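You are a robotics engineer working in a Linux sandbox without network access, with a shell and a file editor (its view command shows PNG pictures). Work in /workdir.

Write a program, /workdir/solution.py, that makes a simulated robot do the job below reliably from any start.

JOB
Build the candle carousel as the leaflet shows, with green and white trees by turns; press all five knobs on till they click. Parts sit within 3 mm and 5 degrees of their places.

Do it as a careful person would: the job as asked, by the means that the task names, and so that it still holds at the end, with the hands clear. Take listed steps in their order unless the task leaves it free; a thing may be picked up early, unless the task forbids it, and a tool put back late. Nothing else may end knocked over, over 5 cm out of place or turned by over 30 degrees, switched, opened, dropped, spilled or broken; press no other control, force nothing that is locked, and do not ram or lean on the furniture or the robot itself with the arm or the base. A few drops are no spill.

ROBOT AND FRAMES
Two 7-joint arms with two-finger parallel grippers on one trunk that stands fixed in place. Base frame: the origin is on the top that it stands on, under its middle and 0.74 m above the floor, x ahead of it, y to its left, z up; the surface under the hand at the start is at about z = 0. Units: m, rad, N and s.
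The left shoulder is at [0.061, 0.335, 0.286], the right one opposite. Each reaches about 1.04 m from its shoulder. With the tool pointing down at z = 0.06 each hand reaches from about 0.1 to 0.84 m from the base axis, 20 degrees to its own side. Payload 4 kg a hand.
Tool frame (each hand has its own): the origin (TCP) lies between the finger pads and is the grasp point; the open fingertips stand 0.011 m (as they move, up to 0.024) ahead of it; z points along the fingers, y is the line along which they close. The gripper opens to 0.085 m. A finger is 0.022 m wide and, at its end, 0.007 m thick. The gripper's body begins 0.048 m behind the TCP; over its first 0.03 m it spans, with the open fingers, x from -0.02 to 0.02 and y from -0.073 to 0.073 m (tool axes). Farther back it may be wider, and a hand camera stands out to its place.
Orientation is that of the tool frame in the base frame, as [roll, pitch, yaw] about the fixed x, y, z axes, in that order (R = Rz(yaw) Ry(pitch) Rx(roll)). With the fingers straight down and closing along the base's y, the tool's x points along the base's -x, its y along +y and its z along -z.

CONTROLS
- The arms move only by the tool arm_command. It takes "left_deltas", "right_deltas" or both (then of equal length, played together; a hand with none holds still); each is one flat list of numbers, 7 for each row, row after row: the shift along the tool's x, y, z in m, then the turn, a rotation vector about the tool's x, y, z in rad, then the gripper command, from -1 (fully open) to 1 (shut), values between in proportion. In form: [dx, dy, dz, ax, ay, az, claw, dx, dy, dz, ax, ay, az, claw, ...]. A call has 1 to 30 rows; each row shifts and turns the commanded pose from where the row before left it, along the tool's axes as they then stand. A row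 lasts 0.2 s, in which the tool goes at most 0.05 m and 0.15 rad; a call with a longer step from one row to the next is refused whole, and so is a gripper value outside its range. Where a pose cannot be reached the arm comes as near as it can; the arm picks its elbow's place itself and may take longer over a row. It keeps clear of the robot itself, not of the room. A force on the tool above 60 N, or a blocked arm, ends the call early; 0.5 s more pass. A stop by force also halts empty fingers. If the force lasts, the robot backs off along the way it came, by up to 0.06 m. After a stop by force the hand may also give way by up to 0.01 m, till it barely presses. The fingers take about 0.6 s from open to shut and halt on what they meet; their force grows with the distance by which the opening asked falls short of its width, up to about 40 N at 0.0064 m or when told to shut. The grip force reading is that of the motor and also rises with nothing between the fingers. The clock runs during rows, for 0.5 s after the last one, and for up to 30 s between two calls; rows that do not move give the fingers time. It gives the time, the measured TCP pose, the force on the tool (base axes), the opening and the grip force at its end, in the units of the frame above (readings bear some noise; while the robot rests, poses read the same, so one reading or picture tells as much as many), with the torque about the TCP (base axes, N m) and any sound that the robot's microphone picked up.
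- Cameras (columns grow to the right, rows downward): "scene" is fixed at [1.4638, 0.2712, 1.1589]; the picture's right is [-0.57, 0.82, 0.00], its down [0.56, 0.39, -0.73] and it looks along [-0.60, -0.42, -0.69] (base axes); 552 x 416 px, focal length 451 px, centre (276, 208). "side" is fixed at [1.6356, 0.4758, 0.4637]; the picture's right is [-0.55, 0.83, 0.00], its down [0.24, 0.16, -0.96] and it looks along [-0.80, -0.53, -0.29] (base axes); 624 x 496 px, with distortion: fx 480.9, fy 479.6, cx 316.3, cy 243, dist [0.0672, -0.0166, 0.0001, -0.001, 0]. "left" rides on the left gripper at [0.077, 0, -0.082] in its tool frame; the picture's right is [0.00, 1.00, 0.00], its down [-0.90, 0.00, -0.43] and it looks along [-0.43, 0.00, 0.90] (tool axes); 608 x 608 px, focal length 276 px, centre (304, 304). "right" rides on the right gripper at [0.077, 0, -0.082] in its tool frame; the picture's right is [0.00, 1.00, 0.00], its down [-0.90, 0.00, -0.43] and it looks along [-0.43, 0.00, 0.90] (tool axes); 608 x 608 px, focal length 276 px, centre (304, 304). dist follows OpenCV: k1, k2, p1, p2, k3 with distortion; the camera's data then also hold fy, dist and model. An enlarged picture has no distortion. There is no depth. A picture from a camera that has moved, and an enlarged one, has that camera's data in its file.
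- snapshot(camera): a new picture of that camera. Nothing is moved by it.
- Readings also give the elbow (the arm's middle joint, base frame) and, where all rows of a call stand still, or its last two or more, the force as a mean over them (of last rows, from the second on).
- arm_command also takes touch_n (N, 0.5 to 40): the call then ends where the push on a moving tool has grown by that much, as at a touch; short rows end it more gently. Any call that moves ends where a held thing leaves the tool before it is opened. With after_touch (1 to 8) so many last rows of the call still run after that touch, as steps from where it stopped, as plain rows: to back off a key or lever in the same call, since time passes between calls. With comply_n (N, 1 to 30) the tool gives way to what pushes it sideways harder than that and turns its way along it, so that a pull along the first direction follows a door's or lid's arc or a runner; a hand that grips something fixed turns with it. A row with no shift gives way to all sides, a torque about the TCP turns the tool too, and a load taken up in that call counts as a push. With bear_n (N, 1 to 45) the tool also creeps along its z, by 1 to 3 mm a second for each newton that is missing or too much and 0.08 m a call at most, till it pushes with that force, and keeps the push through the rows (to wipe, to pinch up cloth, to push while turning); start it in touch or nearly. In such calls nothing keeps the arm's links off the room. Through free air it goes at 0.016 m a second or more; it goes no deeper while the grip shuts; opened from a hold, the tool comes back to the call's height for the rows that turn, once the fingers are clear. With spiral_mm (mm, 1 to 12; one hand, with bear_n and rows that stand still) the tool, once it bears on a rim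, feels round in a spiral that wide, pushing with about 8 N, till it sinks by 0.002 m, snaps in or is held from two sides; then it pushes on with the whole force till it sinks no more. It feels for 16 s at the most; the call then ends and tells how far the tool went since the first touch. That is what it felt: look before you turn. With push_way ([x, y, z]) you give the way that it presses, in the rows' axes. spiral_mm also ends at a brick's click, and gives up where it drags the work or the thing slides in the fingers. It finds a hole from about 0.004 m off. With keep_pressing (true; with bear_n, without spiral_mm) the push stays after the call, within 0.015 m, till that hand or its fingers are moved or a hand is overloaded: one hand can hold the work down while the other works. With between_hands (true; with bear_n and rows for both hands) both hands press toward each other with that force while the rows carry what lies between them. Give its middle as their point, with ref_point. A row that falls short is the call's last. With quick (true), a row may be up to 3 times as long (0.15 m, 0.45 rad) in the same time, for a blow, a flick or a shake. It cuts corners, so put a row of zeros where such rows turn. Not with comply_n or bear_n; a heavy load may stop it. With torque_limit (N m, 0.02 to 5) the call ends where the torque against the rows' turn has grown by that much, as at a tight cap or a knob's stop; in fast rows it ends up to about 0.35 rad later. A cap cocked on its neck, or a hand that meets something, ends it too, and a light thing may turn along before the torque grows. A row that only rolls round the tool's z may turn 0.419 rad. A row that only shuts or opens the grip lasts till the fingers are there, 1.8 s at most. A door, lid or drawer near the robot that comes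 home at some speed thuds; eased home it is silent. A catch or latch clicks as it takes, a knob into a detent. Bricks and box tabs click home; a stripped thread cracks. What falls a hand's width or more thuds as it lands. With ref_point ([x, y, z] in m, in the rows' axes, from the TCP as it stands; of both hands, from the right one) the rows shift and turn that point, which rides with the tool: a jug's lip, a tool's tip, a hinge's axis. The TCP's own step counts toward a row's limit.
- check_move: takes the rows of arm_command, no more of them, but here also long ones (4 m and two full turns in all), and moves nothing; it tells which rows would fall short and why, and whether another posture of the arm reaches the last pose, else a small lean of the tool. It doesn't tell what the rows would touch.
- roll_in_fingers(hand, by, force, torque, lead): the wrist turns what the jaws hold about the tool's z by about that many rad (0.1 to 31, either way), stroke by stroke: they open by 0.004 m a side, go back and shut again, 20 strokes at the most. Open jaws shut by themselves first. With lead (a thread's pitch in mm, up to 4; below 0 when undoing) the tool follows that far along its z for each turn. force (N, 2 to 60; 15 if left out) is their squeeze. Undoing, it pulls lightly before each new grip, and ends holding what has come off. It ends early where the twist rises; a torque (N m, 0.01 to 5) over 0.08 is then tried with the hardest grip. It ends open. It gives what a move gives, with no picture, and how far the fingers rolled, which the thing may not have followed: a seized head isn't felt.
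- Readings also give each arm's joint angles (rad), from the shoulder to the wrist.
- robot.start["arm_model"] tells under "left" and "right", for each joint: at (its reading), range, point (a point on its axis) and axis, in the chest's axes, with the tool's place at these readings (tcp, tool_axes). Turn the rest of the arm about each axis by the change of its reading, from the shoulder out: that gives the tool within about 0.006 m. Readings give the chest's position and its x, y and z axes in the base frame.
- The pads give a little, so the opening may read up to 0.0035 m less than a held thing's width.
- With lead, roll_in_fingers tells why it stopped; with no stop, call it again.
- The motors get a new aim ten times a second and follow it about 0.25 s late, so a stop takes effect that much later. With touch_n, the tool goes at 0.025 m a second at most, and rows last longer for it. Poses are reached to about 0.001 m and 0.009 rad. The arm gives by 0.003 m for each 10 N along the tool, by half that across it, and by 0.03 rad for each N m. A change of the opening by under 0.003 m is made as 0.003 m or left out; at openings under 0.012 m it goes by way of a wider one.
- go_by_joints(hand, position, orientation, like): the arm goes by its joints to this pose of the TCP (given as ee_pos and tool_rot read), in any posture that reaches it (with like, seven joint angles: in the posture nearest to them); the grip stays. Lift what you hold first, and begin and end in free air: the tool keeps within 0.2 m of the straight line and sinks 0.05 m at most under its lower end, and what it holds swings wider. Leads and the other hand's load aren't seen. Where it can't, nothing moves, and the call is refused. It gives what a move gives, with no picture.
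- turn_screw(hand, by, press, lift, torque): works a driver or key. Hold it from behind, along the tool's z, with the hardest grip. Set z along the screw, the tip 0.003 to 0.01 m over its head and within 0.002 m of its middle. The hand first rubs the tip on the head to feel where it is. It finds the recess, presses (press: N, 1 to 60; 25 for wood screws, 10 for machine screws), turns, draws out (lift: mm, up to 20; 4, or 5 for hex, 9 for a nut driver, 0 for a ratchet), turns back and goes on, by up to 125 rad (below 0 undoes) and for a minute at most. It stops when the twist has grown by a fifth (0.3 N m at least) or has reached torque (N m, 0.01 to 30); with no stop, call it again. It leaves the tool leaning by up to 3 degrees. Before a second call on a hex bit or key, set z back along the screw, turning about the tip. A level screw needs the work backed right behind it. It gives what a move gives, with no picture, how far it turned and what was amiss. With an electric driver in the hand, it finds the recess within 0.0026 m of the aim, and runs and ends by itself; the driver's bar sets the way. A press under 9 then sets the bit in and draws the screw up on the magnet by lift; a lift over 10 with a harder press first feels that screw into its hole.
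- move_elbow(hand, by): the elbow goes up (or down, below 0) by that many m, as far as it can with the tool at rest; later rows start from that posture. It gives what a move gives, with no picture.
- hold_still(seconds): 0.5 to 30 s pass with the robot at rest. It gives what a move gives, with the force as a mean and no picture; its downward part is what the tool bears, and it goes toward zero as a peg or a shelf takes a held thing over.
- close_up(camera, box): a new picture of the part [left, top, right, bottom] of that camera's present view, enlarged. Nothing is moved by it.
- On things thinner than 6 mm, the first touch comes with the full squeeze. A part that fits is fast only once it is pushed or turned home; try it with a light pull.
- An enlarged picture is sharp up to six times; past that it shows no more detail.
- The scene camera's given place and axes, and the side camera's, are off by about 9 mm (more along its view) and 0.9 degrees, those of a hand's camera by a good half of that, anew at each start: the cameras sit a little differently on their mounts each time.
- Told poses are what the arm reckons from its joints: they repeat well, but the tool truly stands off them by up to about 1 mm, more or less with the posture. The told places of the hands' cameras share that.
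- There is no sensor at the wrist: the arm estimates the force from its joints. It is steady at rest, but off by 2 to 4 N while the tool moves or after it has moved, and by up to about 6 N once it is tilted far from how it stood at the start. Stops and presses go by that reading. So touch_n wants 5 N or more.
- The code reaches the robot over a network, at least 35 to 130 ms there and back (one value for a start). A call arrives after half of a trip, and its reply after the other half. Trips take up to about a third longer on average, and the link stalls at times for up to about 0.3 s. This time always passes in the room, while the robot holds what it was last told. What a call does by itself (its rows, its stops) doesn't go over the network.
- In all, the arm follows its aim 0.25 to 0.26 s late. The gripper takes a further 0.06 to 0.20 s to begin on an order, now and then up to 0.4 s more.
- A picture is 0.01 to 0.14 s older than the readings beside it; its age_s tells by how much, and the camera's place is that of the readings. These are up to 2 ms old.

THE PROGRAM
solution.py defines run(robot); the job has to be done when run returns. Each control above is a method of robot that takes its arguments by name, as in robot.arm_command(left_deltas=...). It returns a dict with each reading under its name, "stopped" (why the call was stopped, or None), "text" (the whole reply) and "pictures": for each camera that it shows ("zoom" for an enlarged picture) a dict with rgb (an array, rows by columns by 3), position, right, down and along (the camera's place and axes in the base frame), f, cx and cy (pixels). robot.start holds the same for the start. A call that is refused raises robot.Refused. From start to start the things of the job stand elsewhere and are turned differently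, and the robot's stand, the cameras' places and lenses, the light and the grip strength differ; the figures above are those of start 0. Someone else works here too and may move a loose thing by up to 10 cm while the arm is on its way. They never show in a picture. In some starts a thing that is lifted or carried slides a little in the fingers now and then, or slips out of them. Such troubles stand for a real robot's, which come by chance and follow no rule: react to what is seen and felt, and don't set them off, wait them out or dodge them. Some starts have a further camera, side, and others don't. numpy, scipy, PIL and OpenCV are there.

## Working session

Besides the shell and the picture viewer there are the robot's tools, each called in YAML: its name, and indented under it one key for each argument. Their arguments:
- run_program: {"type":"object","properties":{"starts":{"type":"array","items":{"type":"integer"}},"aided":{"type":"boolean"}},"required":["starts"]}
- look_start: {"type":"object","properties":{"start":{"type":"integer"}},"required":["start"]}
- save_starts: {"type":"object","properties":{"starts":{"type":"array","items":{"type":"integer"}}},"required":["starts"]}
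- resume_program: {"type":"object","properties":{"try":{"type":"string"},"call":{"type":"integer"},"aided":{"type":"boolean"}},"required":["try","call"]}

Start 0 reads:
t: 0.0
left_ee_pos: [0.4501, 0.0948, 0.2773]
left_tool_rot: [3.141, 0.002, 3.14]
left_force: [0.0, 0.0, 0.0]
left_wrist_torque: [0.0, 0.0, 0.0]
left_gripper_width: 0.0853
left_gripper_force: 0.2
left_joint angles: [0.229, 0.419, -0.468, 1.475, 0.192, 1.293, 2.429]
left_elbow: [0.2252, 0.2979, 0.6709]
right_ee_pos: [0.4486, -0.3068, 0.3065]
right_tool_rot: [3.141, 0.0, -3.141]
right_force: [0.0, 0.0, 0.0]
right_wrist_torque: [0.0, 0.0, 0.0]
right_gripper_width: 0.0853
right_gripper_force: 0.1
right_joint angles: [-0.831, 0.653, -1.55, 1.6, 0.653, 1.532, 2.4]
right_elbow: [0.2202, -0.523, 0.6238]
chest position: [-0.0001, 0.0, 0.2859]
chest axes: [[1.0, 0.0, 0.0], [0.0, 1.0, 0.0], [0.0, 0.0, 1.0]]
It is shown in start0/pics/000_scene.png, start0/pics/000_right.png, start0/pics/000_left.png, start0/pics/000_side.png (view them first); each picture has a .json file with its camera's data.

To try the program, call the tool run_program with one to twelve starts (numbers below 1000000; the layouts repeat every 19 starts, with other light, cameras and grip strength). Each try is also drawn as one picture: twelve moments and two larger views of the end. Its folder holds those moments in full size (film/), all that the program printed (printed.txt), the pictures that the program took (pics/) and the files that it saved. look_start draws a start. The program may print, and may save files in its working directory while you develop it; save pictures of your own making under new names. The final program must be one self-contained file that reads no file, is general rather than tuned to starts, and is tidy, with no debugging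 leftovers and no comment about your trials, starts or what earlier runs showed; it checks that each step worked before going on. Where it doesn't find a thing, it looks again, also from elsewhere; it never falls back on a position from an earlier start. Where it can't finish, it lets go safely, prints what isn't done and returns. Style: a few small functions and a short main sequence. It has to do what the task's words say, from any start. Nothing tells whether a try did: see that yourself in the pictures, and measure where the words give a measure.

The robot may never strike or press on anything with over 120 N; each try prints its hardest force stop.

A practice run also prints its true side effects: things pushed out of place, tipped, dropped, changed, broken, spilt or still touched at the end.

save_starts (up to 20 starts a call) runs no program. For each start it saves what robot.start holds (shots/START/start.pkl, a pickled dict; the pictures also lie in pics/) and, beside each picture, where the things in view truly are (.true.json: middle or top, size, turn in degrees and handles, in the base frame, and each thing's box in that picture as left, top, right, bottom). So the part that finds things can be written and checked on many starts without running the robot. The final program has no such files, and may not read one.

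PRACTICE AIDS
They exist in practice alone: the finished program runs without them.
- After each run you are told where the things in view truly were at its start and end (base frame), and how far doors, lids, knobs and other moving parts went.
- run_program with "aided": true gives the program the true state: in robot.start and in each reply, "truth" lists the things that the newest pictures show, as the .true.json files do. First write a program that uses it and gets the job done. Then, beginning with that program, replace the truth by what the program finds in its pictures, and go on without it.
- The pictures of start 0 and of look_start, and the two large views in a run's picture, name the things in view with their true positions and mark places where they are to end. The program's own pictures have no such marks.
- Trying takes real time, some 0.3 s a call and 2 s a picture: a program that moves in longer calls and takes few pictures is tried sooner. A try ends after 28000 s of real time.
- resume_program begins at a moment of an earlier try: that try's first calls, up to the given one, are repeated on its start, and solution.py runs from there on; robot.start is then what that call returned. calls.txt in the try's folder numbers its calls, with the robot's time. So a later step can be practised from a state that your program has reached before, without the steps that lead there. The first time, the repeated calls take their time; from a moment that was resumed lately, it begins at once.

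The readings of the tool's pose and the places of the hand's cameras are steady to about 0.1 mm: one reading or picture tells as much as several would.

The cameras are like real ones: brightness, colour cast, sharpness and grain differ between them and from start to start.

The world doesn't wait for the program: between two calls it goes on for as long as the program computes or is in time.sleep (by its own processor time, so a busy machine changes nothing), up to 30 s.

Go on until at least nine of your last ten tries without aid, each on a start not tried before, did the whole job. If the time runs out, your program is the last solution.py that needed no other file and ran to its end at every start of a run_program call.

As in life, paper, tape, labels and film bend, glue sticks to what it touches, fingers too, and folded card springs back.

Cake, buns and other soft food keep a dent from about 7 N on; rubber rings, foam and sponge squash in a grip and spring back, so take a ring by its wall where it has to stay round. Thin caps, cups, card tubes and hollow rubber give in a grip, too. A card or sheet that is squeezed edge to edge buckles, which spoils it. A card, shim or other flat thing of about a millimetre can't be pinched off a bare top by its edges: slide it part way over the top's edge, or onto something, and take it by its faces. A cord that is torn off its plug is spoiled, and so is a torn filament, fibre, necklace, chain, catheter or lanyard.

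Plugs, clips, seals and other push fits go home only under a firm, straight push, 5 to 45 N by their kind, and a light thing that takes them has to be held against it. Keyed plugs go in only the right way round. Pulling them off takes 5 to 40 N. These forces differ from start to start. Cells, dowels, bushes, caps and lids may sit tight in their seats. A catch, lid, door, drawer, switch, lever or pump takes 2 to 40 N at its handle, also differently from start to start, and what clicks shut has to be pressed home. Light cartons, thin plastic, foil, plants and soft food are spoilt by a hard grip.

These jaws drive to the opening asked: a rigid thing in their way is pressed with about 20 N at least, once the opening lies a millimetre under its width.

```bash
cd /workdir; ls -laR . | head -50; nproc; free -g; python3 -V; pip list 2>/dev/null | head -50
```

```text
.:
total 16
drwxr-xr-x  4 agent agent 4096 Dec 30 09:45 .
drwxr-xr-x 22 root  root  4096 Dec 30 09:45 ..
drwxr-xr-x  2 agent agent 4096 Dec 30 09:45 pics
drwxr-xr-x  3 agent agent 4096 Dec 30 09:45 start0

./pics:
total 8
drwxr-xr-x 2 agent agent 4096 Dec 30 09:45 .
drwxr-xr-x 4 agent agent 4096 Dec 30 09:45 ..

./start0:
total 12
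drwxr-xr-x 3 agent agent 4096 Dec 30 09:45 .
drwxr-xr-x 4 agent agent 4096 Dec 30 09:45 ..
drwxr-xr-x 2 agent agent 4096 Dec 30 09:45 pics

./start0/pics:
total 2000
drwxr-xr-x 2 agent agent   4096 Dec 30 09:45 .
drwxr-xr-x 3 agent agent   4096 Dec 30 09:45 ..
-rw-r--r-- 1 agent agent    196 Jan  1  1970 000_left.json
-rw-r--r-- 1 agent agent 559716 Jan  1  1970 000_left.png
-rw-r--r-- 1 agent agent    193 Jan  1  1970 000_right.json
-rw-r--r-- 1 agent agent 551815 Jan  1  1970 000_right.png
-rw-r--r-- 1 agent agent    198 Jan  1  1970 000_scene.json
-rw-r--r-- 1 agent agent 440788 Jan  1  1970 000_scene.png
-rw-r--r-- 1 agent agent    274 Jan  1  1970 000_side.json
-rw-r--r-- 1 agent agent 463317 Jan  1  1970 000_side.png
2
               total        used        free      shared  buff/cache   available
Mem:               3           0           3           0           0           3
Swap:              0           0           0
Python 3.13.15
```

View /workdir/start0/pics/000_scene.png

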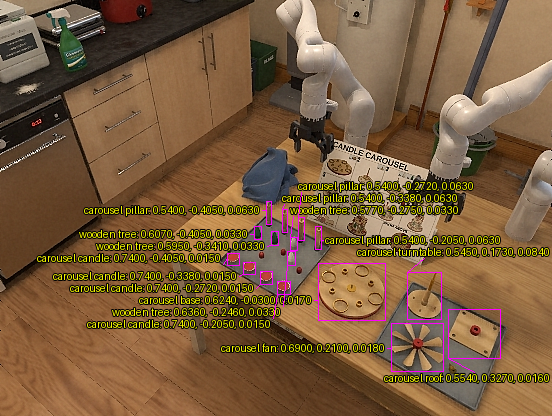

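View /workdir/start0/pics/000_right.png

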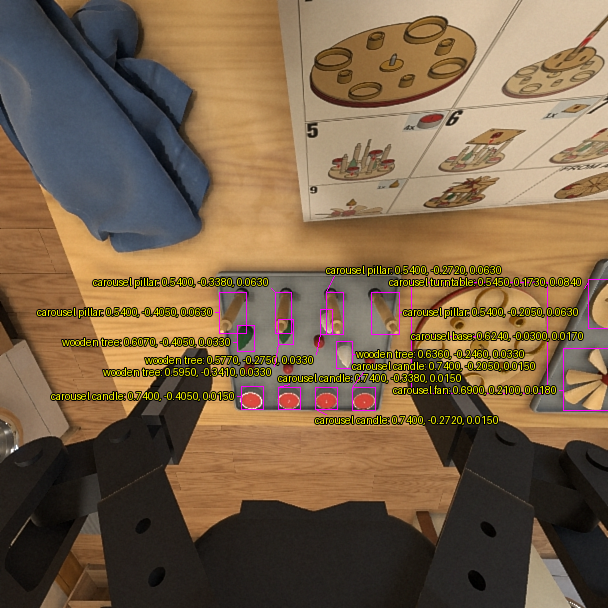

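View /workdir/start0/pics/000_left.png

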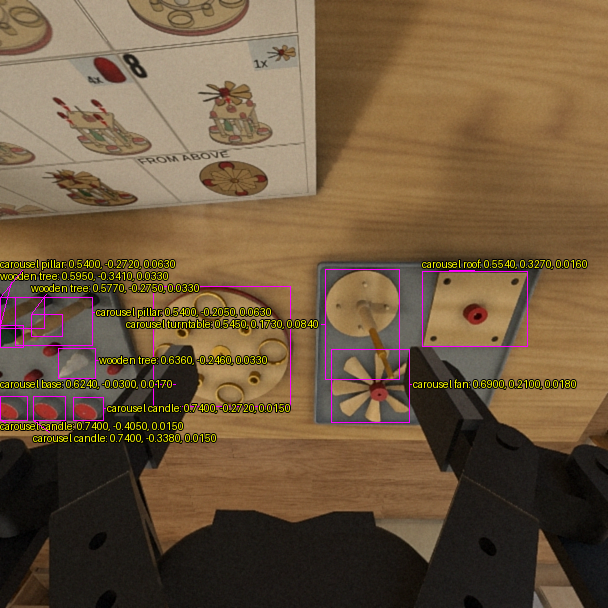

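View /workdir/start0/pics/000_side.png

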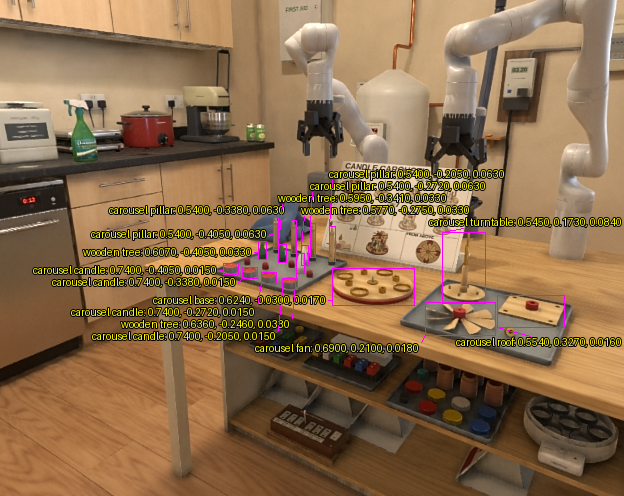

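save_starts:
  starts: [0,1,2,3,4,5,6,7,8,9,10,11,12,13,14,15,16,17,18]

```text
shots/0: start.pkl, pics/000_scene.true.json, pics/000_right.true.json, pics/000_left.true.json, pics/000_side.true.json
shots/1: start.pkl, pics/000_scene.true.json, pics/000_right.true.json, pics/000_left.true.json, pics/000_side.true.json
shots/2: start.pkl, pics/000_scene.true.json, pics/000_right.true.json, pics/000_left.true.json, pics/000_side.true.json
shots/3: start.pkl, pics/000_scene.true.json, pics/000_right.true.json, pics/000_left.true.json, pics/000_side.true.json
shots/4: start.pkl, pics/000_scene.true.json, pics/000_right.true.json, pics/000_left.true.json, pics/000_side.true.json
shots/5: start.pkl, pics/000_scene.true.json, pics/000_right.true.json, pics/000_left.true.json, pics/000_side.true.json
shots/6: start.pkl, pics/000_scene.true.json, pics/000_right.true.json, pics/000_left.true.json, pics/000_side.true.json
shots/7: start.pkl, pics/000_scene.true.json, pics/000_right.true.json, pics/000_left.true.json, pics/000_side.true.json
shots/8: start.pkl, pics/000_scene.true.json, pics/000_right.true.json, pics/000_left.true.json, pics/000_side.true.json
shots/9: start.pkl, pics/000_scene.true.json, pics/000_right.true.json, pics/000_left.true.json, pics/000_side.true.json
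shots/10: start.pkl, pics/000_scene.true.json, pics/000_right.true.json, pics/000_left.true.json, pics/000_side.true.json
shots/11: start.pkl, pics/000_scene.true.json, pics/000_right.true.json, pics/000_left.true.json, pics/000_side.true.json
shots/12: start.pkl, pics/000_scene.true.json, pics/000_right.true.json, pics/000_left.true.json, pics/000_side.true.json
shots/13: start.pkl, pics/000_scene.true.json, pics/000_right.true.json, pics/000_left.true.json, pics/000_side.true.json
shots/14: start.pkl, pics/000_scene.true.json, pics/000_right.true.json, pics/000_left.true.json, pics/000_side.true.json
shots/15: start.pkl, pics/000_scene.true.json, pics/000_right.true.json, pics/000_left.true.json, pics/000_side.true.json
shots/16: start.pkl, pics/000_scene.true.json, pics/000_right.true.json, pics/000_left.true.json, pics/000_side.true.json
shots/17: start.pkl, pics/000_scene.true.json, pics/000_right.true.json, pics/000_left.true.json, pics/000_side.true.json
shots/18: start.pkl, pics/000_scene.true.json, pics/000_right.true.json, pics/000_left.true.json, pics/000_side.true.json
```

```bash
cd /workdir; cat start0/pics/*.json; python3 -c "
import numpy, scipy, cv2, PIL; print(numpy.__version__, scipy.__version__, cv2.__version__, PIL.__version__)"; python3 -c "import matplotlib"; ls -R shots | head -40
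```

```text
{"position": [0.3727, 0.0952, 0.3583], "right": [0.0028, 1.0, 0.0002], "down": [0.9017, -0.0026, 0.4324], "along": [0.4324, -0.0011, -0.9017], "f": 275.8, "cx": 304.0, "cy": 304.0, "age_s": 0.033}{"position": [0.3713, -0.3069, 0.3885], "right": [0.0021, 1.0, 0.001], "down": [0.9018, -0.0023, 0.4321], "along": [0.4321, -0.0, -0.9018], "f": 275.8, "cx": 304.0, "cy": 304.0, "age_s": 0.018}{"position": [1.4638, 0.2712, 1.1589], "right": [-0.5717, 0.8204, 0.0], "down": [0.5635, 0.3927, -0.7269], "along": [-0.5964, -0.4156, -0.6868], "f": 451.0, "cx": 276.0, "cy": 208.0, "age_s": 0.039}{"position": [1.6356, 0.4758, 0.4637], "right": [-0.5536, 0.8328, 0.0], "down": [0.24, 0.1595, -0.9576], "along": [-0.7975, -0.5301, -0.2882], "f": 480.9, "cx": 316.3, "cy": 243.0, "fy": 479.6, "dist": [0.0672, -0.0166, 0.0001, -0.001, 0], "model": "radial", "age_s": 0.054}2.3.5 1.16.1 4.12.0 12.3.0
shots:
0
1
10
11
12
13
14
15
16
17
18
2
3
4
5
6
7
8
9

shots/0:
pics
start.pkl

shots/0/pics:
000_left.json
000_left.png
000_left.true.json
000_right.json
000_right.png
000_right.true.json
000_scene.json
000_scene.png
000_scene.true.json
000_side.json
000_side.png
000_side.true.json

shots/1:Traceback (most recent call last):
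  File "<string>", line 1, in <module>
    import matplotlib
ModuleNotFoundError: No module named 'matplotlib'
```

```bash
cd /workdir; cat shots/0/pics/000_scene.true.json; echo; python3 -c "
import pickle
s=pickle.load(open('shots/0/start.pkl','rb'))
for k,v in s.items():
    if k=='pictures':
        for c,p in v.items(): print(c,{a:(b if a!='rgb' else b.shape) for a,b in p.items()})
    else: print(k,repr(v))
"
```

```text
{"time_s": 0.0, "things": [{"name": "carousel base", "centre": [0.624, -0.03, 0.017], "size": [0.204, 0.204, 0.034], "yaw": 93.0, "tilt": 0, "foot_top_z": [0.0, 0.034], "box": [318, 263, 385, 320]}, {"name": "carousel turntable", "centre": [0.545, 0.173, 0.084], "size": [0.1, 0.098, 0.156], "yaw": 0.0, "tilt": 0, "foot_top_z": [0.006, 0.162], "box": [407, 272, 441, 319]}, {"name": "wooden tree", "centre": [0.607, -0.405, 0.033], "size": [0.024, 0.024, 0.053], "yaw": 0.0, "tilt": 0, "foot_top_z": [0.006, 0.059], "box": [254, 226, 261, 239]}, {"name": "carousel pillar", "centre": [0.54, -0.405, 0.063], "size": [0.015, 0.015, 0.111], "yaw": 0.0, "tilt": 0, "foot_top_z": [0.007, 0.118], "box": [266, 201, 271, 224]}, {"name": "carousel candle", "centre": [0.74, -0.405, 0.015], "size": [0.038, 0.038, 0.017], "yaw": 0.0, "tilt": 0, "foot_top_z": [0.006, 0.023], "box": [227, 253, 239, 265]}, {"name": "wooden tree", "centre": [0.577, -0.275, 0.033], "size": [0.024, 0.024, 0.053], "yaw": -51.0, "tilt": 0, "foot_top_z": [0.006, 0.059], "box": [290, 237, 297, 250]}, {"name": "carousel pillar", "centre": [0.54, -0.338, 0.063], "size": [0.015, 0.015, 0.111], "yaw": 0.0, "tilt": 0, "foot_top_z": [0.007, 0.118], "box": [282, 209, 287, 232]}, {"name": "carousel candle", "centre": [0.74, -0.338, 0.015], "size": [0.038, 0.038, 0.017], "yaw": 0.0, "tilt": 0, "foot_top_z":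 [0.006, 0.023], "box": [243, 262, 255, 274]}, {"name": "wooden tree", "centre": [0.595, -0.341, 0.033], "size": [0.024, 0.024, 0.053], "yaw": 171.0, "tilt": 0, "foot_top_z": [0.006, 0.059], "box": [271, 231, 278, 245]}, {"name": "carousel pillar", "centre": [0.54, -0.272, 0.063], "size": [0.015, 0.015, 0.111], "yaw": 0.0, "tilt": 0, "foot_top_z": [0.007, 0.118], "box": [298, 217, 304, 240]}, {"name": "carousel candle", "centre": [0.74, -0.272, 0.015], "size": [0.038, 0.038, 0.017], "yaw": 0.0, "tilt": 0, "foot_top_z": [0.006, 0.023], "box": [260, 271, 272, 284]}, {"name": "wooden tree", "centre": [0.636, -0.246, 0.033], "size": [0.024, 0.024, 0.053], "yaw": -103.0, "tilt": 0, "foot_top_z": [0.006, 0.059], "box": [287, 251, 295, 265]}, {"name": "carousel pillar", "centre": [0.54, -0.205, 0.063], "size": [0.015, 0.015, 0.111], "yaw": 0.0, "tilt": 0, "foot_top_z": [0.007, 0.118], "box": [315, 226, 321, 249]}, {"name": "carousel candle", "centre": [0.74, -0.205, 0.015], "size": [0.038, 0.038, 0.017], "yaw": 0.0, "tilt": 0, "foot_top_z": [0.006, 0.023], "box": [277, 281, 290, 294]}, {"name": "carousel roof", "centre": [0.554, 0.327, 0.016], "size": [0.114, 0.114, 0.02], "yaw": 90.0, "tilt": 0, "foot_top_z": [0.006, 0.026], "box": [448, 309, 500, 358]}, {"name": "carousel fan", "centre": [0.69, 0.21, 0.018], "size": [0.147, 0.147, 0.024], "yaw": 0.0, "tilt": 0, "foot_top_z": [0.006, 0.03], "box": [391, 323, 443, 371]}]}
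stopped None
text 't: 0.0\nleft_ee_pos: [0.4501, 0.0948, 0.2773]\nleft_tool_rot: [3.141, 0.002, 3.14]\nleft_force: [0.0, 0.0, 0.0]\nleft_wrist_torque: [0.0, 0.0, 0.0]\nleft_gripper_width: 0.0853\nleft_gripper_force: 0.2\nleft_joint angles: [0.229, 0.419, -0.468, 1.475, 0.192, 1.293, 2.429]\nleft_elbow: [0.2252, 0.2979, 0.6709]\nright_ee_pos: [0.4486, -0.3068, 0.3065]\nright_tool_rot: [3.141, 0.0, -3.141]\nright_force: [0.0, 0.0, 0.0]\nright_wrist_torque: [0.0, 0.0, 0.0]\nright_gripper_width: 0.0853\nright_gripper_force: 0.1\nright_joint angles: [-0.831, 0.653, -1.55, 1.6, 0.653, 1.532, 2.4]\nright_elbow: [0.2202, -0.523, 0.6238]\nchest position: [-0.0001, 0.0, 0.2859]\nchest axes: [[1.0, 0.0, 0.0], [0.0, 1.0, 0.0], [0.0, 0.0, 1.0]]'
t 0.0
left_ee_pos [0.4501, 0.0948, 0.2773]
left_tool_rot [3.141, 0.002, 3.14]
left_force [0.0, 0.0, 0.0]
left_wrist_torque [0.0, 0.0, 0.0]
left_gripper_width 0.0853
left_gripper_force 0.2
left_joint angles [0.229, 0.419, -0.468, 1.475, 0.192, 1.293, 2.429]
left_elbow [0.2252, 0.2979, 0.6709]
right_ee_pos [0.4486, -0.3068, 0.3065]
right_tool_rot [3.141, 0.0, -3.141]
right_force [0.0, 0.0, 0.0]
right_wrist_torque [0.0, 0.0, 0.0]
right_gripper_width 0.0853
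right_gripper_force 0.1
right_joint angles [-0.831, 0.653, -1.55, 1.6, 0.653, 1.532, 2.4]
right_elbow [0.2202, -0.523, 0.6238]
chest position [-0.0001, 0.0, 0.2859]
chest axes [[1.0, 0.0, 0.0], [0.0, 1.0, 0.0], [0.0, 0.0, 1.0]]
scene {'position': array([1.4638, 0.2712, 1.1589]), 'right': array([-0.5717,  0.8204,  0.    ]), 'down': array([ 0.5635,  0.3927, -0.7269]), 'along': array([-0.5964, -0.4156, -0.6868]), 'f': 451.0, 'cx': 276.0, 'cy': 208.0, 'age_s': 0.039, 'rgb': (416, 552, 3)}
right {'position': array([ 0.3713, -0.3069,  0.3885]), 'right': array([0.0021, 1.    , 0.001 ]), 'down': array([ 0.9018, -0.0023,  0.4321]), 'along': array([ 0.4321, -0.    , -0.9018]), 'f': 275.8, 'cx': 304.0, 'cy': 304.0, 'age_s': 0.018, 'rgb': (608, 608, 3)}
left {'position': array([0.3727, 0.0952, 0.3583]), 'right': array([2.8e-03, 1.0e+00, 2.0e-04]), 'down': array([ 0.9017, -0.0026,  0.4324]), 'along': array([ 0.4324, -0.0011, -0.9017]), 'f': 275.8, 'cx': 304.0, 'cy': 304.0, 'age_s': 0.033, 'rgb': (608, 608, 3)}
side {'position': array([1.6356, 0.4758, 0.4637]), 'right': array([-0.5536,  0.8328,  0.    ]), 'down': array([ 0.24  ,  0.1595, -0.9576]), 'along': array([-0.7975, -0.5301, -0.2882]), 'f': 480.9, 'cx': 316.3, 'cy': 243.0, 'fy': 479.6, 'dist': array([ 0.0672, -0.0166,  0.0001, -0.001 ,  0.    ]), 'model': 'radial', 'age_s': 0.054, 'rgb': (496, 624, 3)}
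arm_model {'left': {'at': [0.22794, 0.41853, -0.4681, 1.47463, 0.19251, 1.29329, 2.42915], 'range': [[-3.05433, 3.05433], [-2.19911, 2.19911], [-3.05433, 3.05433], [0.03491, 2.53073], [-3.05433, 3.05433], [-2.04204, 2.04204], [-3.05433, 3.05433]], 'point': [[0.06, 0.33, -0.1283], [0.0612, 0.3352, 0.0], [0.1459, 0.3221, 0.1923], [0.2254, 0.2979, 0.3857], [0.3731, 0.1617, 0.3298], [0.45, 0.0948, 0.3009], [0.4501, 0.0947, 0.1334]], 'axis': [[0.0, 0.0, -1.0], [0.2259, 0.9741, 0.0], [0.3959, -0.0918, 0.9137], [0.6032, 0.7762, -0.1833], [0.7272, -0.6296, -0.2734], [0.6547, 0.7559, 0.0007], [0.0009, 0.0001, -1.0]], 'slides': [False, False, False, False, False, False, False], 'tcp': [0.4502, 0.0948, -0.0086], 'tool_axes': [[-1.0, 0.0013, -0.0009], [0.0013, 1.0, 0.0001], [0.0009, 0.0001, -1.0]]}, 'right': {'at': [-0.83113, 0.65293, -1.54933, 1.60099, 0.65328, 1.5331, 2.40018], 'range': [[-3.05433, 3.05433], [-2.19911, 2.19911], [-3.05433, 3.05433], [0.03491, 2.53073], [-3.05433, 3.05433], [-2.04204, 2.04204], [-3.05433, 3.05433]], 'point': [[0.06, -0.33, -0.1283], [0.056, -0.3336, 0.0], [0.1375, -0.4323, 0.1671], [0.2203, -0.5229, 0.3381], [0.3707, -0.3785, 0.3343], [0.4487, -0.3069, 0.3304], [0.4486, -0.3067, 0.1629]], 'axis': [[0.0, 0.0, 1.0], [0.7387, 0.674, 0.0], [-0.4095, 0.4488, -0.7943], [-0.5194, 0.6011, 0.6074], [-0.7374, -0.6745, 0.037], [-0.675, 0.7379, 0.0], [-0.0005, -0.0004, 1.0]], 'slides': [False, False, False, False, False, False, False], 'tcp': [0.4487, -0.3067, 0.0209], 'tool_axes': [[-1.0, 0.0006, -0.0005], [0.0006, 1.0, 0.0004], [0.0005, 0.0004, -1.0]]}}
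```

```bash
cd /workdir; python3 -c "
from PIL import Image
ims=[Image.open(f'shots/{i}/pics/000_scene.png') for i in range(12)]
print([i.size for i in ims])
W=Image.new('RGB',(552*3,416*4))
for k,i in enumerate(ims): W.paste(i,((k%3)*552,(k//3)*416))
W.save('pics/m.png')
"
```

```text
[(552, 416), (552, 416), (552, 416), (552, 416), (552, 416), (552, 416), (552, 416), (552, 416), (552, 416), (552, 416), (552, 416), (552, 416)]
```

View /workdir/pics/m.png

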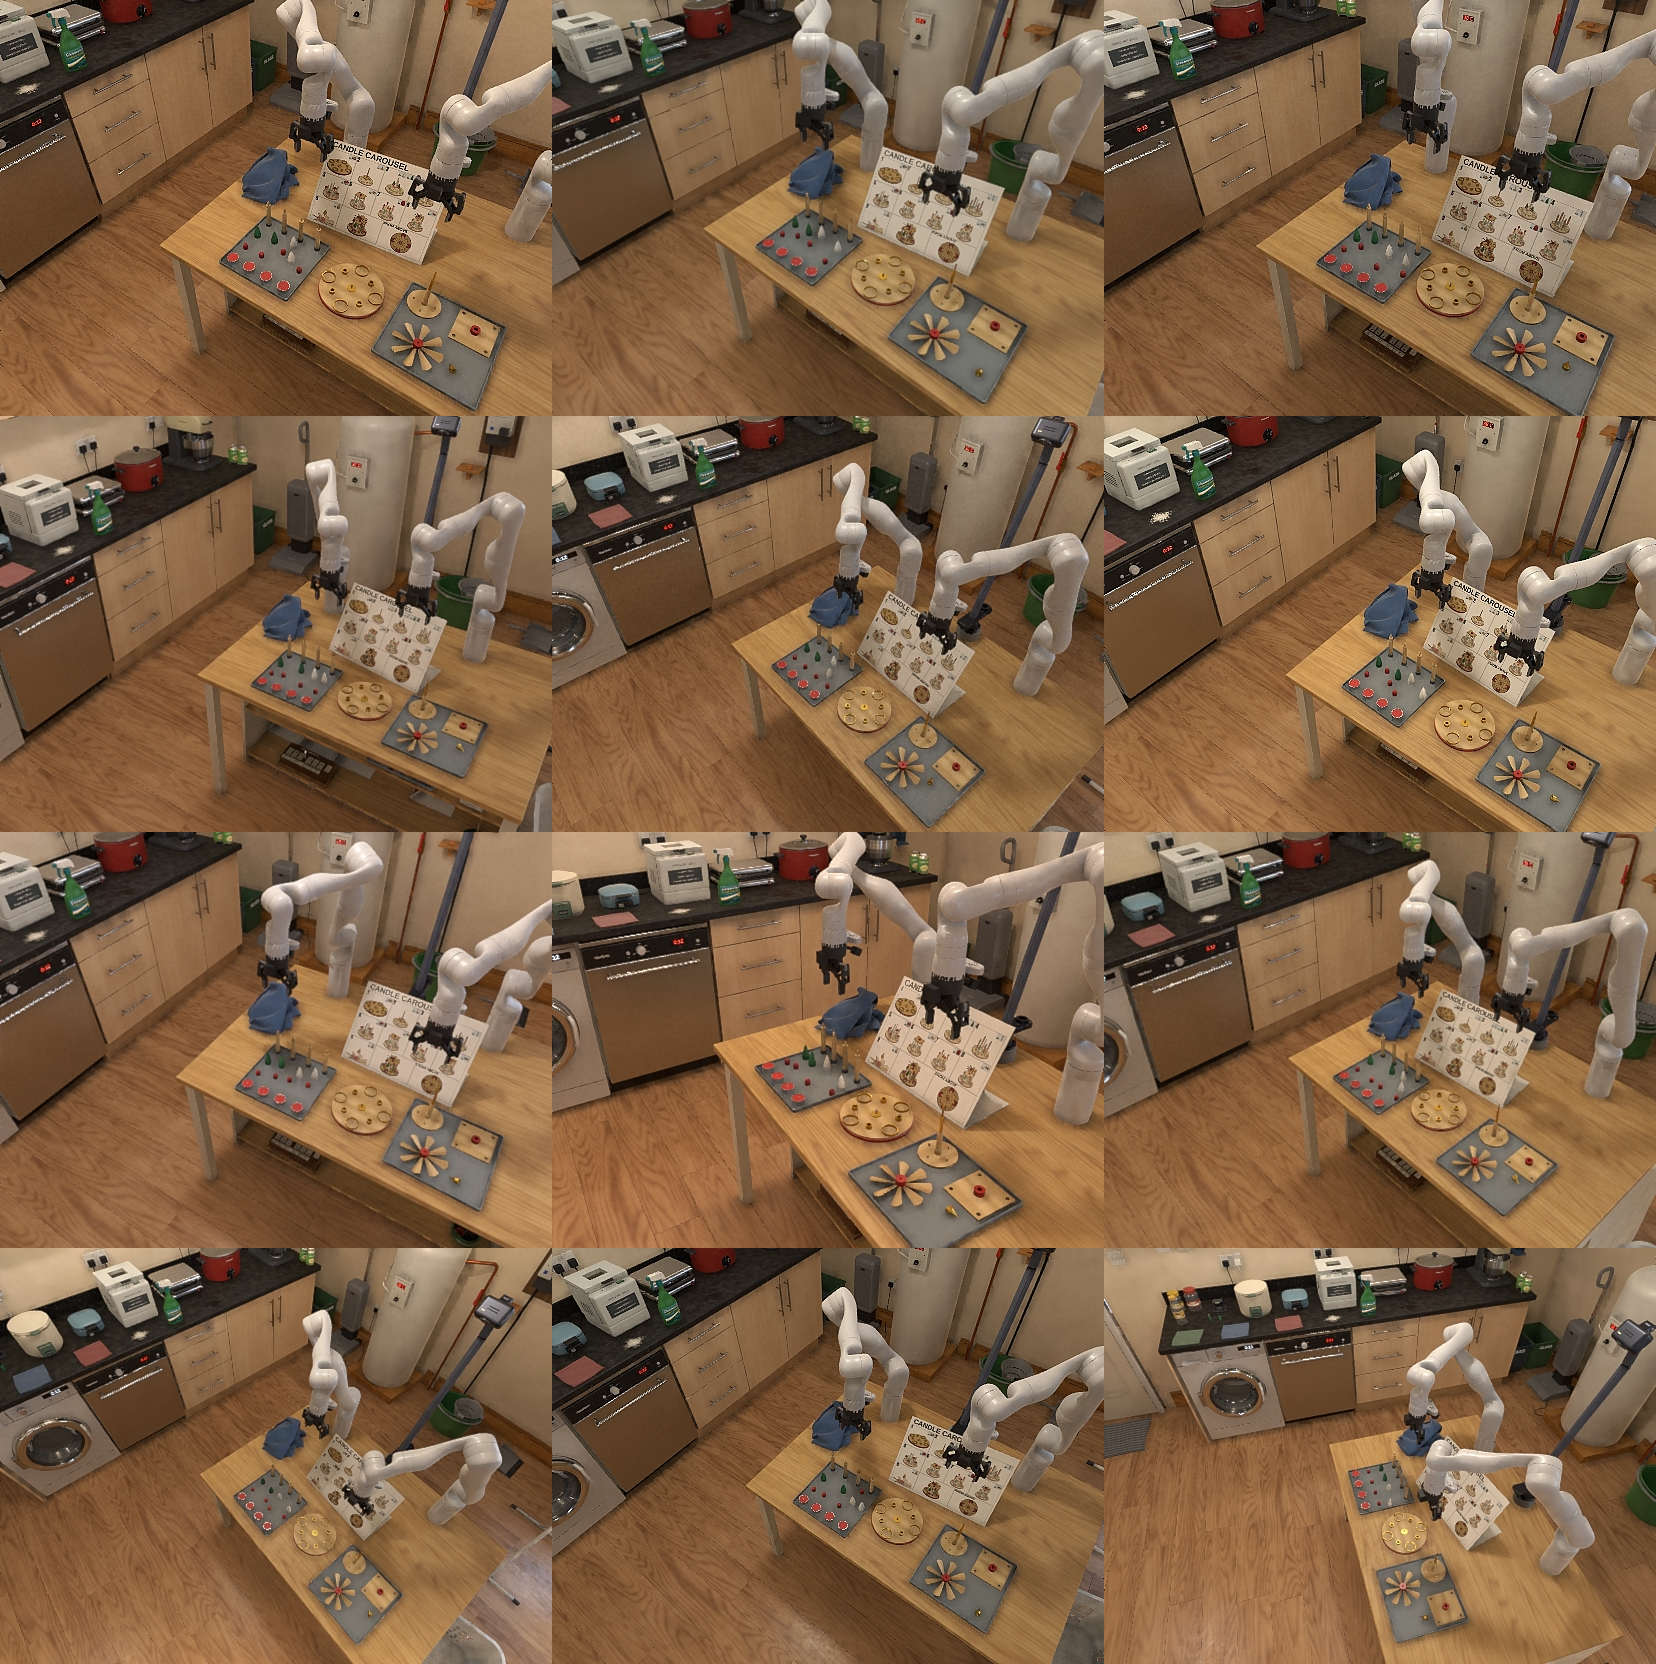

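```bash
cd /workdir; python3 -c "
import json,glob,pickle
for i in range(19):
    T={}
    for f in glob.glob(f'shots/{i}/pics/*.true.json'):
        for t in json.load(open(f))['things']:
            T[(t['name'],tuple(t['centre']))]=t
    s=pickle.load(open(f'shots/{i}/start.pkl','rb'))
    print('---',i,s['left_ee_pos'],s['left_tool_rot'],s['right_ee_pos'],s['right_tool_rot'],s['chest position'],list(s['pictures']), s['pictures']['left']['f'], s['pictures']['left']['rgb'].shape)
    names=sorted(set(k[0] for k in T))
    for n in names:
        print('  ',n,[(k[1][0],k[1][1],T[k]['yaw']) for k in sorted(T) if k[0]==n], [T[k]['size'] for k in T if k[0]==n][0],[T[k]['foot_top_z'] for k in T if k[0]==n][0])
" > /tmp/o.txt; head -60 /tmp/o.txt; grep -e '---' -e base /tmp/o.txt | cut -c1-230
```

```text
--- 0 [0.4501, 0.0948, 0.2773] [3.141, 0.002, 3.14] [0.4486, -0.3068, 0.3065] [3.141, 0.0, -3.141] [-0.0001, 0.0, 0.2859] ['scene', 'right', 'left', 'side'] 275.8 (608, 608, 3)
   carousel base [(0.624, -0.03, 93.0)] [0.204, 0.204, 0.034] [0.0, 0.034]
   carousel candle [(0.74, -0.405, 0.0), (0.74, -0.338, 0.0), (0.74, -0.272, 0.0), (0.74, -0.205, 0.0)] [0.038, 0.038, 0.017] [0.006, 0.023]
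   carousel fan [(0.69, 0.21, 0.0)] [0.147, 0.147, 0.024] [0.006, 0.03]
   carousel pillar [(0.54, -0.405, 0.0), (0.54, -0.338, 0.0), (0.54, -0.272, 0.0), (0.54, -0.205, 0.0)] [0.015, 0.015, 0.111] [0.007, 0.118]
   carousel roof [(0.554, 0.327, 90.0)] [0.114, 0.114, 0.02] [0.006, 0.026]
   carousel turntable [(0.545, 0.173, 0.0)] [0.1, 0.098, 0.156] [0.006, 0.162]
   wooden tree [(0.577, -0.275, -51.0), (0.595, -0.341, 171.0), (0.607, -0.405, 0.0), (0.636, -0.246, -103.0)] [0.024, 0.024, 0.053] [0.006, 0.059]
--- 1 [0.429, 0.1655, 0.2733] [-3.141, 0.0, -3.142] [0.4632, -0.285, 0.3218] [-3.142, 0.0, 3.141] [0.0001, 0.0001, 0.2857] ['scene', 'right', 'left', 'side'] 275.8 (608, 608, 3)
   carousel base [(0.557, 0.081, 95.0)] [0.204, 0.204, 0.034] [0.0, 0.034]
   carousel candle [(0.69, -0.305, 0.0), (0.69, -0.238, 0.0), (0.69, -0.172, 0.0), (0.69, -0.105, 0.0)] [0.038, 0.038, 0.017] [0.006, 0.023]
   carousel fan [(0.64, 0.31, 0.0)] [0.147, 0.147, 0.024] [0.006, 0.03]
   carousel pillar [(0.49, -0.305, 0.0), (0.49, -0.238, 0.0), (0.49, -0.172, 0.0), (0.49, -0.105, 0.0)] [0.015, 0.015, 0.111] [0.007, 0.118]
   carousel roof [(0.504, 0.427, 90.0)] [0.114, 0.114, 0.02] [0.006, 0.026]
   carousel turntable [(0.495, 0.273, 0.0)] [0.1, 0.098, 0.156] [0.006, 0.162]
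   wooden tree [(0.537, -0.195, 160.0), (0.557, -0.305, 0.0), (0.557, -0.238, 0.0), (0.557, -0.105, 0.0)] [0.024, 0.024, 0.053] [0.006, 0.059]
--- 2 [0.4386, 0.138, 0.306] [3.142, 0.0, -3.142] [0.4212, -0.1835, 0.3301] [3.14, 0.0, -3.142] [0.0001, -0.0, 0.2858] ['scene', 'right', 'left', 'side'] 275.8 (608, 608, 3)
   carousel base [(0.609, 0.055, 90.0)] [0.204, 0.204, 0.034] [0.0, 0.034]
   carousel candle [(0.74, -0.305, 0.0), (0.74, -0.238, 0.0), (0.74, -0.172, 0.0), (0.74, -0.105, 0.0)] [0.038, 0.038, 0.017] [0.006, 0.023]
   carousel fan [(0.69, 0.31, 0.0)] [0.147, 0.147, 0.024] [0.006, 0.03]
   carousel pillar [(0.54, -0.305, 0.0), (0.54, -0.238, 0.0), (0.54, -0.172, 0.0), (0.54, -0.105, 0.0)] [0.015, 0.015, 0.111] [0.007, 0.118]
   carousel roof [(0.554, 0.427, 90.0)] [0.114, 0.114, 0.02] [0.006, 0.026]
   carousel turntable [(0.545, 0.273, 0.0)] [0.1, 0.098, 0.156] [0.006, 0.162]
   wooden tree [(0.579, -0.25, -129.0), (0.607, -0.305, 0.0), (0.607, -0.172, 0.0), (0.607, -0.105, 0.0)] [0.024, 0.024, 0.053] [0.006, 0.059]
--- 3 [0.4292, 0.1673, 0.3417] [3.141, 0.0, -3.136] [0.4253, -0.174, 0.2955] [3.141, 0.0, 3.141] [-0.0, 0.0001, 0.2859] ['scene', 'right', 'left', 'side'] 275.8 (608, 608, 3)
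   carousel base [(0.563, 0.072, 82.0)] [0.204, 0.204, 0.034] [0.0, 0.034]
   carousel candle [(0.69, -0.305, 0.0), (0.69, -0.238, 0.0), (0.69, -0.172, 0.0), (0.69, -0.105, 0.0)] [0.038, 0.038, 0.017] [0.006, 0.023]
   carousel fan [(0.64, 0.31, 0.0)] [0.147, 0.147, 0.024] [0.006, 0.03]
   carousel pillar [(0.49, -0.305, 0.0), (0.49, -0.238, 0.0), (0.49, -0.172, 0.0), (0.49, -0.105, 0.0)] [0.015, 0.015, 0.111] [0.007, 0.118]
   carousel roof [(0.504, 0.427, 90.0)] [0.114, 0.114, 0.02] [0.006, 0.026]
   carousel turntable [(0.495, 0.273, 0.0)] [0.1, 0.098, 0.156] [0.006, 0.162]
   wooden tree [(0.545, -0.214, 33.0), (0.552, -0.15, 149.0), (0.557, -0.305, 0.0), (0.557, -0.105, 0.0)] [0.024, 0.024, 0.053] [0.006, 0.059]
--- 4 [0.4454, 0.1153, 0.3316] [3.14, -0.002, 3.141] [0.4637, -0.284, 0.2546] [3.142, 0.002, 3.142] [0.0, -0.0, 0.2858] ['scene', 'right', 'left', 'side'] 275.8 (608, 608, 3)
   carousel base [(0.625, 0.004, 95.0)] [0.204, 0.204, 0.034] [0.0, 0.034]
   carousel candle [(0.732, -0.159, 2.0), (0.734, -0.225, 2.0), (0.737, -0.292, 2.0), (0.74, -0.358, 2.0)] [0.038, 0.038, 0.017] [0.006, 0.023]
   carousel fan [(0.69, 0.26, 0.0)] [0.147, 0.147, 0.024] [0.006, 0.03]
   carousel pillar [(0.532, -0.167, 2.0), (0.535, -0.234, 2.0), (0.537, -0.3, 2.0), (0.54, -0.367, 2.0)] [0.015, 0.015, 0.111] [0.007, 0.118]
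   carousel roof [(0.554, 0.377, 90.0)] [0.114, 0.114, 0.02] [0.006, 0.026]
   carousel turntable [(0.545, 0.223, 0.0)] [0.1, 0.098, 0.156] [0.006, 0.162]
   wooden tree [(0.568, -0.236, 2.0), (0.604, -0.298, 2.0), (0.607, -0.364, 2.0), (0.624, -0.197, -15.0)] [0.024, 0.024, 0.053] [0.006, 0.059]
--- 5 [0.539, 0.0701, 0.2945] [3.141, 0.0, 3.141] [0.4571, -0.2937, 0.3047] [-3.142, 0.002, -3.141] [-0.0, 0.0001, 0.2858] ['scene', 'right', 'left', 'side'] 275.8 (608, 608, 3)
   carousel base [(0.619, -0.019, -89.0)] [0.204, 0.204, 0.034] [0.0, 0.034]
   carousel candle [(0.718, -0.42, -3.0), (0.722, -0.354, -3.0), (0.726, -0.287, -3.0), (0.73, -0.22, -3.0)] [0.038, 0.038, 0.017] [0.006, 0.023]
   carousel fan [(0.69, 0.21, 0.0)] [0.147, 0.147, 0.024] [0.006, 0.03]
   carousel pillar [(0.518, -0.408, -3.0), (0.522, -0.341, -3.0), (0.526, -0.275, -3.0), (0.53, -0.208, -3.0)] [0.015, 0.015, 0.111] [0.007, 0.118]
   carousel roof [(0.554, 0.327, 90.0)] [0.114, 0.114, 0.02] [0.006, 0.026]
   carousel turntable [(0.545, 0.173, 0.0)] [0.1, 0.098, 0.156] [0.006, 0.162]
   wooden tree [(0.579, -0.269, 166.0), (0.585, -0.412, -3.0), (0.591, -0.319, -139.0), (0.607, -0.198, 122.0)] [0.024, 0.024, 0.053] [0.006, 0.059]
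--- 6 [0.5159, 0.1699, 0.2442] [3.142, 0.0, -3.14] [0.5118, -0.371, 0.2822] [3.141, 0.002, 3.142] [0.0002, -0.0, 0.2857] ['scene', 'right', 'left', 'side'] 275.8 (608, 608, 3)
   carousel base [(0.623, 0.026, 90.0)] [0.204, 0.204, 0.034] [0.0, 0.034]
   carousel candle [(0.735, -0.357, -1.0), (0.736, -0.29, -1.0), (0.737, -0.224, -1.0), (0.738, -0.157, -1.0)] [0.038, 0.038, 0.017] [0.006, 0.023]
   carousel fan [(0.692, 0.256, -2.0)] [0.147, 0.147, 0.024] [0.006, 0.03]
   carousel pillar [(0.535, -0.355, -1.0), (0.536, -0.288, -1.0), (0.537, -0.221, -1.0), (0.537, -0.155, -1.0)] [0.015, 0.015, 0.111] [0.007, 0.118]
   carousel roof [(0.56, 0.378, 88.0)] [0.114, 0.114, 0.02] [0.006, 0.026]
   carousel turntable [(0.545, 0.224, -2.0)] [0.1, 0.098, 0.156] [0.006, 0.162]
   wooden tree [(0.579, -0.173, -116.0), (0.591, -0.304, 131.0), (0.602, -0.356, -1.0), (0.603, -0.222, -1.0)] [0.024, 0.024, 0.053] [0.006, 0.059]
--- 7 [0.4283, 0.1679, 0.3049] [-3.141, 0.0, -3.14] [0.4526, -0.301, 0.241] [-3.141, 0.002, 3.14] [0.0001, -0.0, 0.2856] ['scene', 'right', 'left', 'side'] 275.8 (608, 608, 3)
   carousel base [(0.539, 0.067, 81.0)] [0.204, 0.204, 0.034] [0.0, 0.034]
   carousel candle [(0.69, -0.305, 0.0), (0.69, -0.238, 0.0), (0.69, -0.172, 0.0), (0.69, -0.105, 0.0)] [0.038, 0.038, 0.017] [0.006, 0.023]
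   carousel fan [(0.64, 0.31, 0.0)] [0.147, 0.147, 0.024] [0.006, 0.03]
--- 0 [0.4501, 0.0948, 0.2773] [3.141, 0.002, 3.14] [0.4486, -0.3068, 0.3065] [3.141, 0.0, -3.141] [-0.0001, 0.0, 0.2859] ['scene', 'right', 'left', 'side'] 275.8 (608, 608, 3)
   carousel base [(0.624, -0.03, 93.0)] [0.204, 0.204, 0.034] [0.0, 0.034]
--- 1 [0.429, 0.1655, 0.2733] [-3.141, 0.0, -3.142] [0.4632, -0.285, 0.3218] [-3.142, 0.0, 3.141] [0.0001, 0.0001, 0.2857] ['scene', 'right', 'left', 'side'] 275.8 (608, 608, 3)
   carousel base [(0.557, 0.081, 95.0)] [0.204, 0.204, 0.034] [0.0, 0.034]
--- 2 [0.4386, 0.138, 0.306] [3.142, 0.0, -3.142] [0.4212, -0.1835, 0.3301] [3.14, 0.0, -3.142] [0.0001, -0.0, 0.2858] ['scene', 'right', 'left', 'side'] 275.8 (608, 608, 3)
   carousel base [(0.609, 0.055, 90.0)] [0.204, 0.204, 0.034] [0.0, 0.034]
--- 3 [0.4292, 0.1673, 0.3417] [3.141, 0.0, -3.136] [0.4253, -0.174, 0.2955] [3.141, 0.0, 3.141] [-0.0, 0.0001, 0.2859] ['scene', 'right', 'left', 'side'] 275.8 (608, 608, 3)
   carousel base [(0.563, 0.072, 82.0)] [0.204, 0.204, 0.034] [0.0, 0.034]
--- 4 [0.4454, 0.1153, 0.3316] [3.14, -0.002, 3.141] [0.4637, -0.284, 0.2546] [3.142, 0.002, 3.142] [0.0, -0.0, 0.2858] ['scene', 'right', 'left', 'side'] 275.8 (608, 608, 3)
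   carousel base [(0.625, 0.004, 95.0)] [0.204, 0.204, 0.034] [0.0, 0.034]
--- 5 [0.539, 0.0701, 0.2945] [3.141, 0.0, 3.141] [0.4571, -0.2937, 0.3047] [-3.142, 0.002, -3.141] [-0.0, 0.0001, 0.2858] ['scene', 'right', 'left', 'side'] 275.8 (608, 608, 3)
   carousel base [(0.619, -0.019, -89.0)] [0.204, 0.204, 0.034] [0.0, 0.034]
--- 6 [0.5159, 0.1699, 0.2442] [3.142, 0.0, -3.14] [0.5118, -0.371, 0.2822] [3.141, 0.002, 3.142] [0.0002, -0.0, 0.2857] ['scene', 'right', 'left', 'side'] 275.8 (608, 608, 3)
   carousel base [(0.623, 0.026, 90.0)] [0.204, 0.204, 0.034] [0.0, 0.034]
--- 7 [0.4283, 0.1679, 0.3049] [-3.141, 0.0, -3.14] [0.4526, -0.301, 0.241] [-3.141, 0.002, 3.14] [0.0001, -0.0, 0.2856] ['scene', 'right', 'left', 'side'] 275.8 (608, 608, 3)
   carousel base [(0.539, 0.067, 81.0)] [0.204, 0.204, 0.034] [0.0, 0.034]
--- 8 [0.3655, 0.0882, 0.33] [3.14, -0.002, -3.14] [0.4665, -0.2777, 0.3326] [3.141, 0.0, -3.142] [0.0001, 0.0001, 0.2857] ['scene', 'right', 'left', 'side'] 275.8 (608, 608, 3)
   carousel base [(0.593, 0.007, 87.0)] [0.204, 0.204, 0.034] [0.0, 0.034]
--- 9 [0.4544, 0.0721, 0.2414] [3.142, 0.0, 3.141] [0.3667, -0.2784, 0.3264] [3.141, 0.002, 3.14] [-0.0, 0.0002, 0.286] ['scene', 'right', 'left', 'side'] 275.8 (608, 608, 3)
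   carousel base [(0.59, 0.013, 96.0)] [0.204, 0.204, 0.034] [0.0, 0.034]
--- 10 [0.4391, 0.137, 0.3417] [3.142, 0.0, 3.141] [0.4676, -0.2768, 0.2866] [3.135, -0.003, 3.135] [0.0, -0.0, 0.2857] ['scene', 'right', 'left', 'side'] 275.8 (608, 608, 3)
   carousel base [(0.539, 0.0, 89.0)] [0.204, 0.204, 0.034] [0.0, 0.034]
--- 11 [0.5357, 0.089, 0.2705] [-3.14, 0.0, -3.141] [0.4766, -0.2615, 0.3128] [3.141, 0.002, 3.142] [0.0, -0.0001, 0.2857] ['scene', 'right', 'left', 'side'] 275.8 (608, 608, 3)
   carousel base [(0.606, 0.023, 92.0)] [0.204, 0.204, 0.034] [0.0, 0.034]
--- 12 [0.3627, 0.0978, 0.3439] [-3.14, 0.002, 3.138] [0.3751, -0.2645, 0.3237] [3.14, 0.0, -3.141] [-0.0001, 0.0, 0.2857] ['scene', 'right', 'left', 'side'] 275.8 (608, 608, 3)
   carousel base [(0.523, 0.025, 93.0)] [0.204, 0.204, 0.034] [0.0, 0.034]
--- 13 [0.541, 0.0487, 0.327] [3.141, 0.0, 3.141] [0.3719, -0.2705, 0.316] [-3.141, 0.0, 3.14] [0.0, 0.0001, 0.2858] ['scene', 'right', 'left', 'side'] 275.8 (608, 608, 3)
   carousel base [(0.601, -0.025, 91.0)] [0.204, 0.204, 0.034] [0.0, 0.034]
--- 14 [0.4463, 0.1107, 0.3107] [-3.141, 0.0, 3.14] [0.3816, -0.2568, 0.3458] [3.142, 0.0, 3.141] [0.0, 0.0, 0.2859] ['scene', 'right', 'left', 'side'] 275.8 (608, 608, 3)
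   carousel base [(0.549, 0.06, 89.0)] [0.204, 0.204, 0.034] [0.0, 0.034]
--- 15 [0.3745, 0.0253, 0.2699] [-3.14, -0.002, -3.141] [0.5341, -0.4587, 0.2392] [3.141, 0.0, 3.142] [-0.0001, -0.0, 0.2857] ['scene', 'right', 'left', 'side'] 275.8 (608, 608, 3)
   carousel base [(0.61, -0.024, 87.0)] [0.204, 0.204, 0.034] [0.0, 0.034]
--- 16 [0.4197, 0.1882, 0.3054] [3.142, 0.0, -3.14] [0.4362, -0.1463, 0.2655] [3.141, 0.0, -3.142] [-0.0001, 0.0001, 0.2858] ['scene', 'right', 'left', 'side'] 275.8 (608, 608, 3)
   carousel base [(0.566, 0.134, 86.0)] [0.204, 0.204, 0.034] [0.0, 0.034]
--- 17 [0.447, 0.1093, 0.2851] [3.14, 0.0, 3.14] [0.4829, -0.2501, 0.2949] [-3.141, 0.001, -3.141] [-0.0, -0.0, 0.2857] ['scene', 'right', 'left', 'side'] 275.8 (608, 608, 3)
   carousel base [(0.565, 0.062, 96.0)] [0.204, 0.204, 0.034] [0.0, 0.034]
--- 18 [0.4481, 0.1022, 0.3031] [3.142, 0.0, 3.142] [0.4644, -0.2824, 0.2501] [-3.142, 0.0, -3.139] [-0.0, -0.0002, 0.2858] ['scene', 'right', 'left', 'side'] 275.8 (608, 608, 3)
   carousel base [(0.562, 0.014, 96.0)] [0.204, 0.204, 0.034] [0.0, 0.034]
```

```bash
cd /workdir; cat > solution.py <<'E'
import numpy as np, cv2, pickle
def run(robot):
    def save(n,p):
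        cv2.imwrite(n+'.png',p['rgb'][:,:,::-1])
    r=robot.close_up(camera='side',box=[320,150,480,280]); print(r.keys(), r['text']); save('a_side',r['pictures']['zoom'])
    print({k:v for k,v in r['pictures']['zoom'].items() if k!='rgb'}, r['pictures']['zoom']['rgb'].shape)
    r=robot.close_up(camera='scene',box=[300,135,450,270]); save('a_scene',r['pictures']['zoom'])
    r=robot.close_up(camera='right',box=[270,0,608,240]); save('a_right',r['pictures']['zoom'])
    print({k:v for k,v in r['pictures']['zoom'].items() if k!='rgb'}, r['pictures']['zoom']['rgb'].shape)
    r=robot.close_up(camera='left',box=[0,0,320,230]); save('a_left',r['pictures']['zoom'])
    r=robot.close_up(camera='right',box=[210,260,410,420]); save('a_right2',r['pictures']['zoom'])
    r=robot.close_up(camera='left',box=[310,250,540,430]); save('a_left2',r['pictures']['zoom'])
    r=robot.arm_command(left_deltas=[0,0,-0.03,0,0,0,-1]*2); print(r.keys(), r['text'], r['pictures'].keys())
    r=robot.snapshot(camera='left'); print(r.keys(), r['text'], r['pictures'].keys())
    print(r['truth'])
    print([a for a in dir(robot) if not a.startswith('_')])
E
```

```text
(no output)
```

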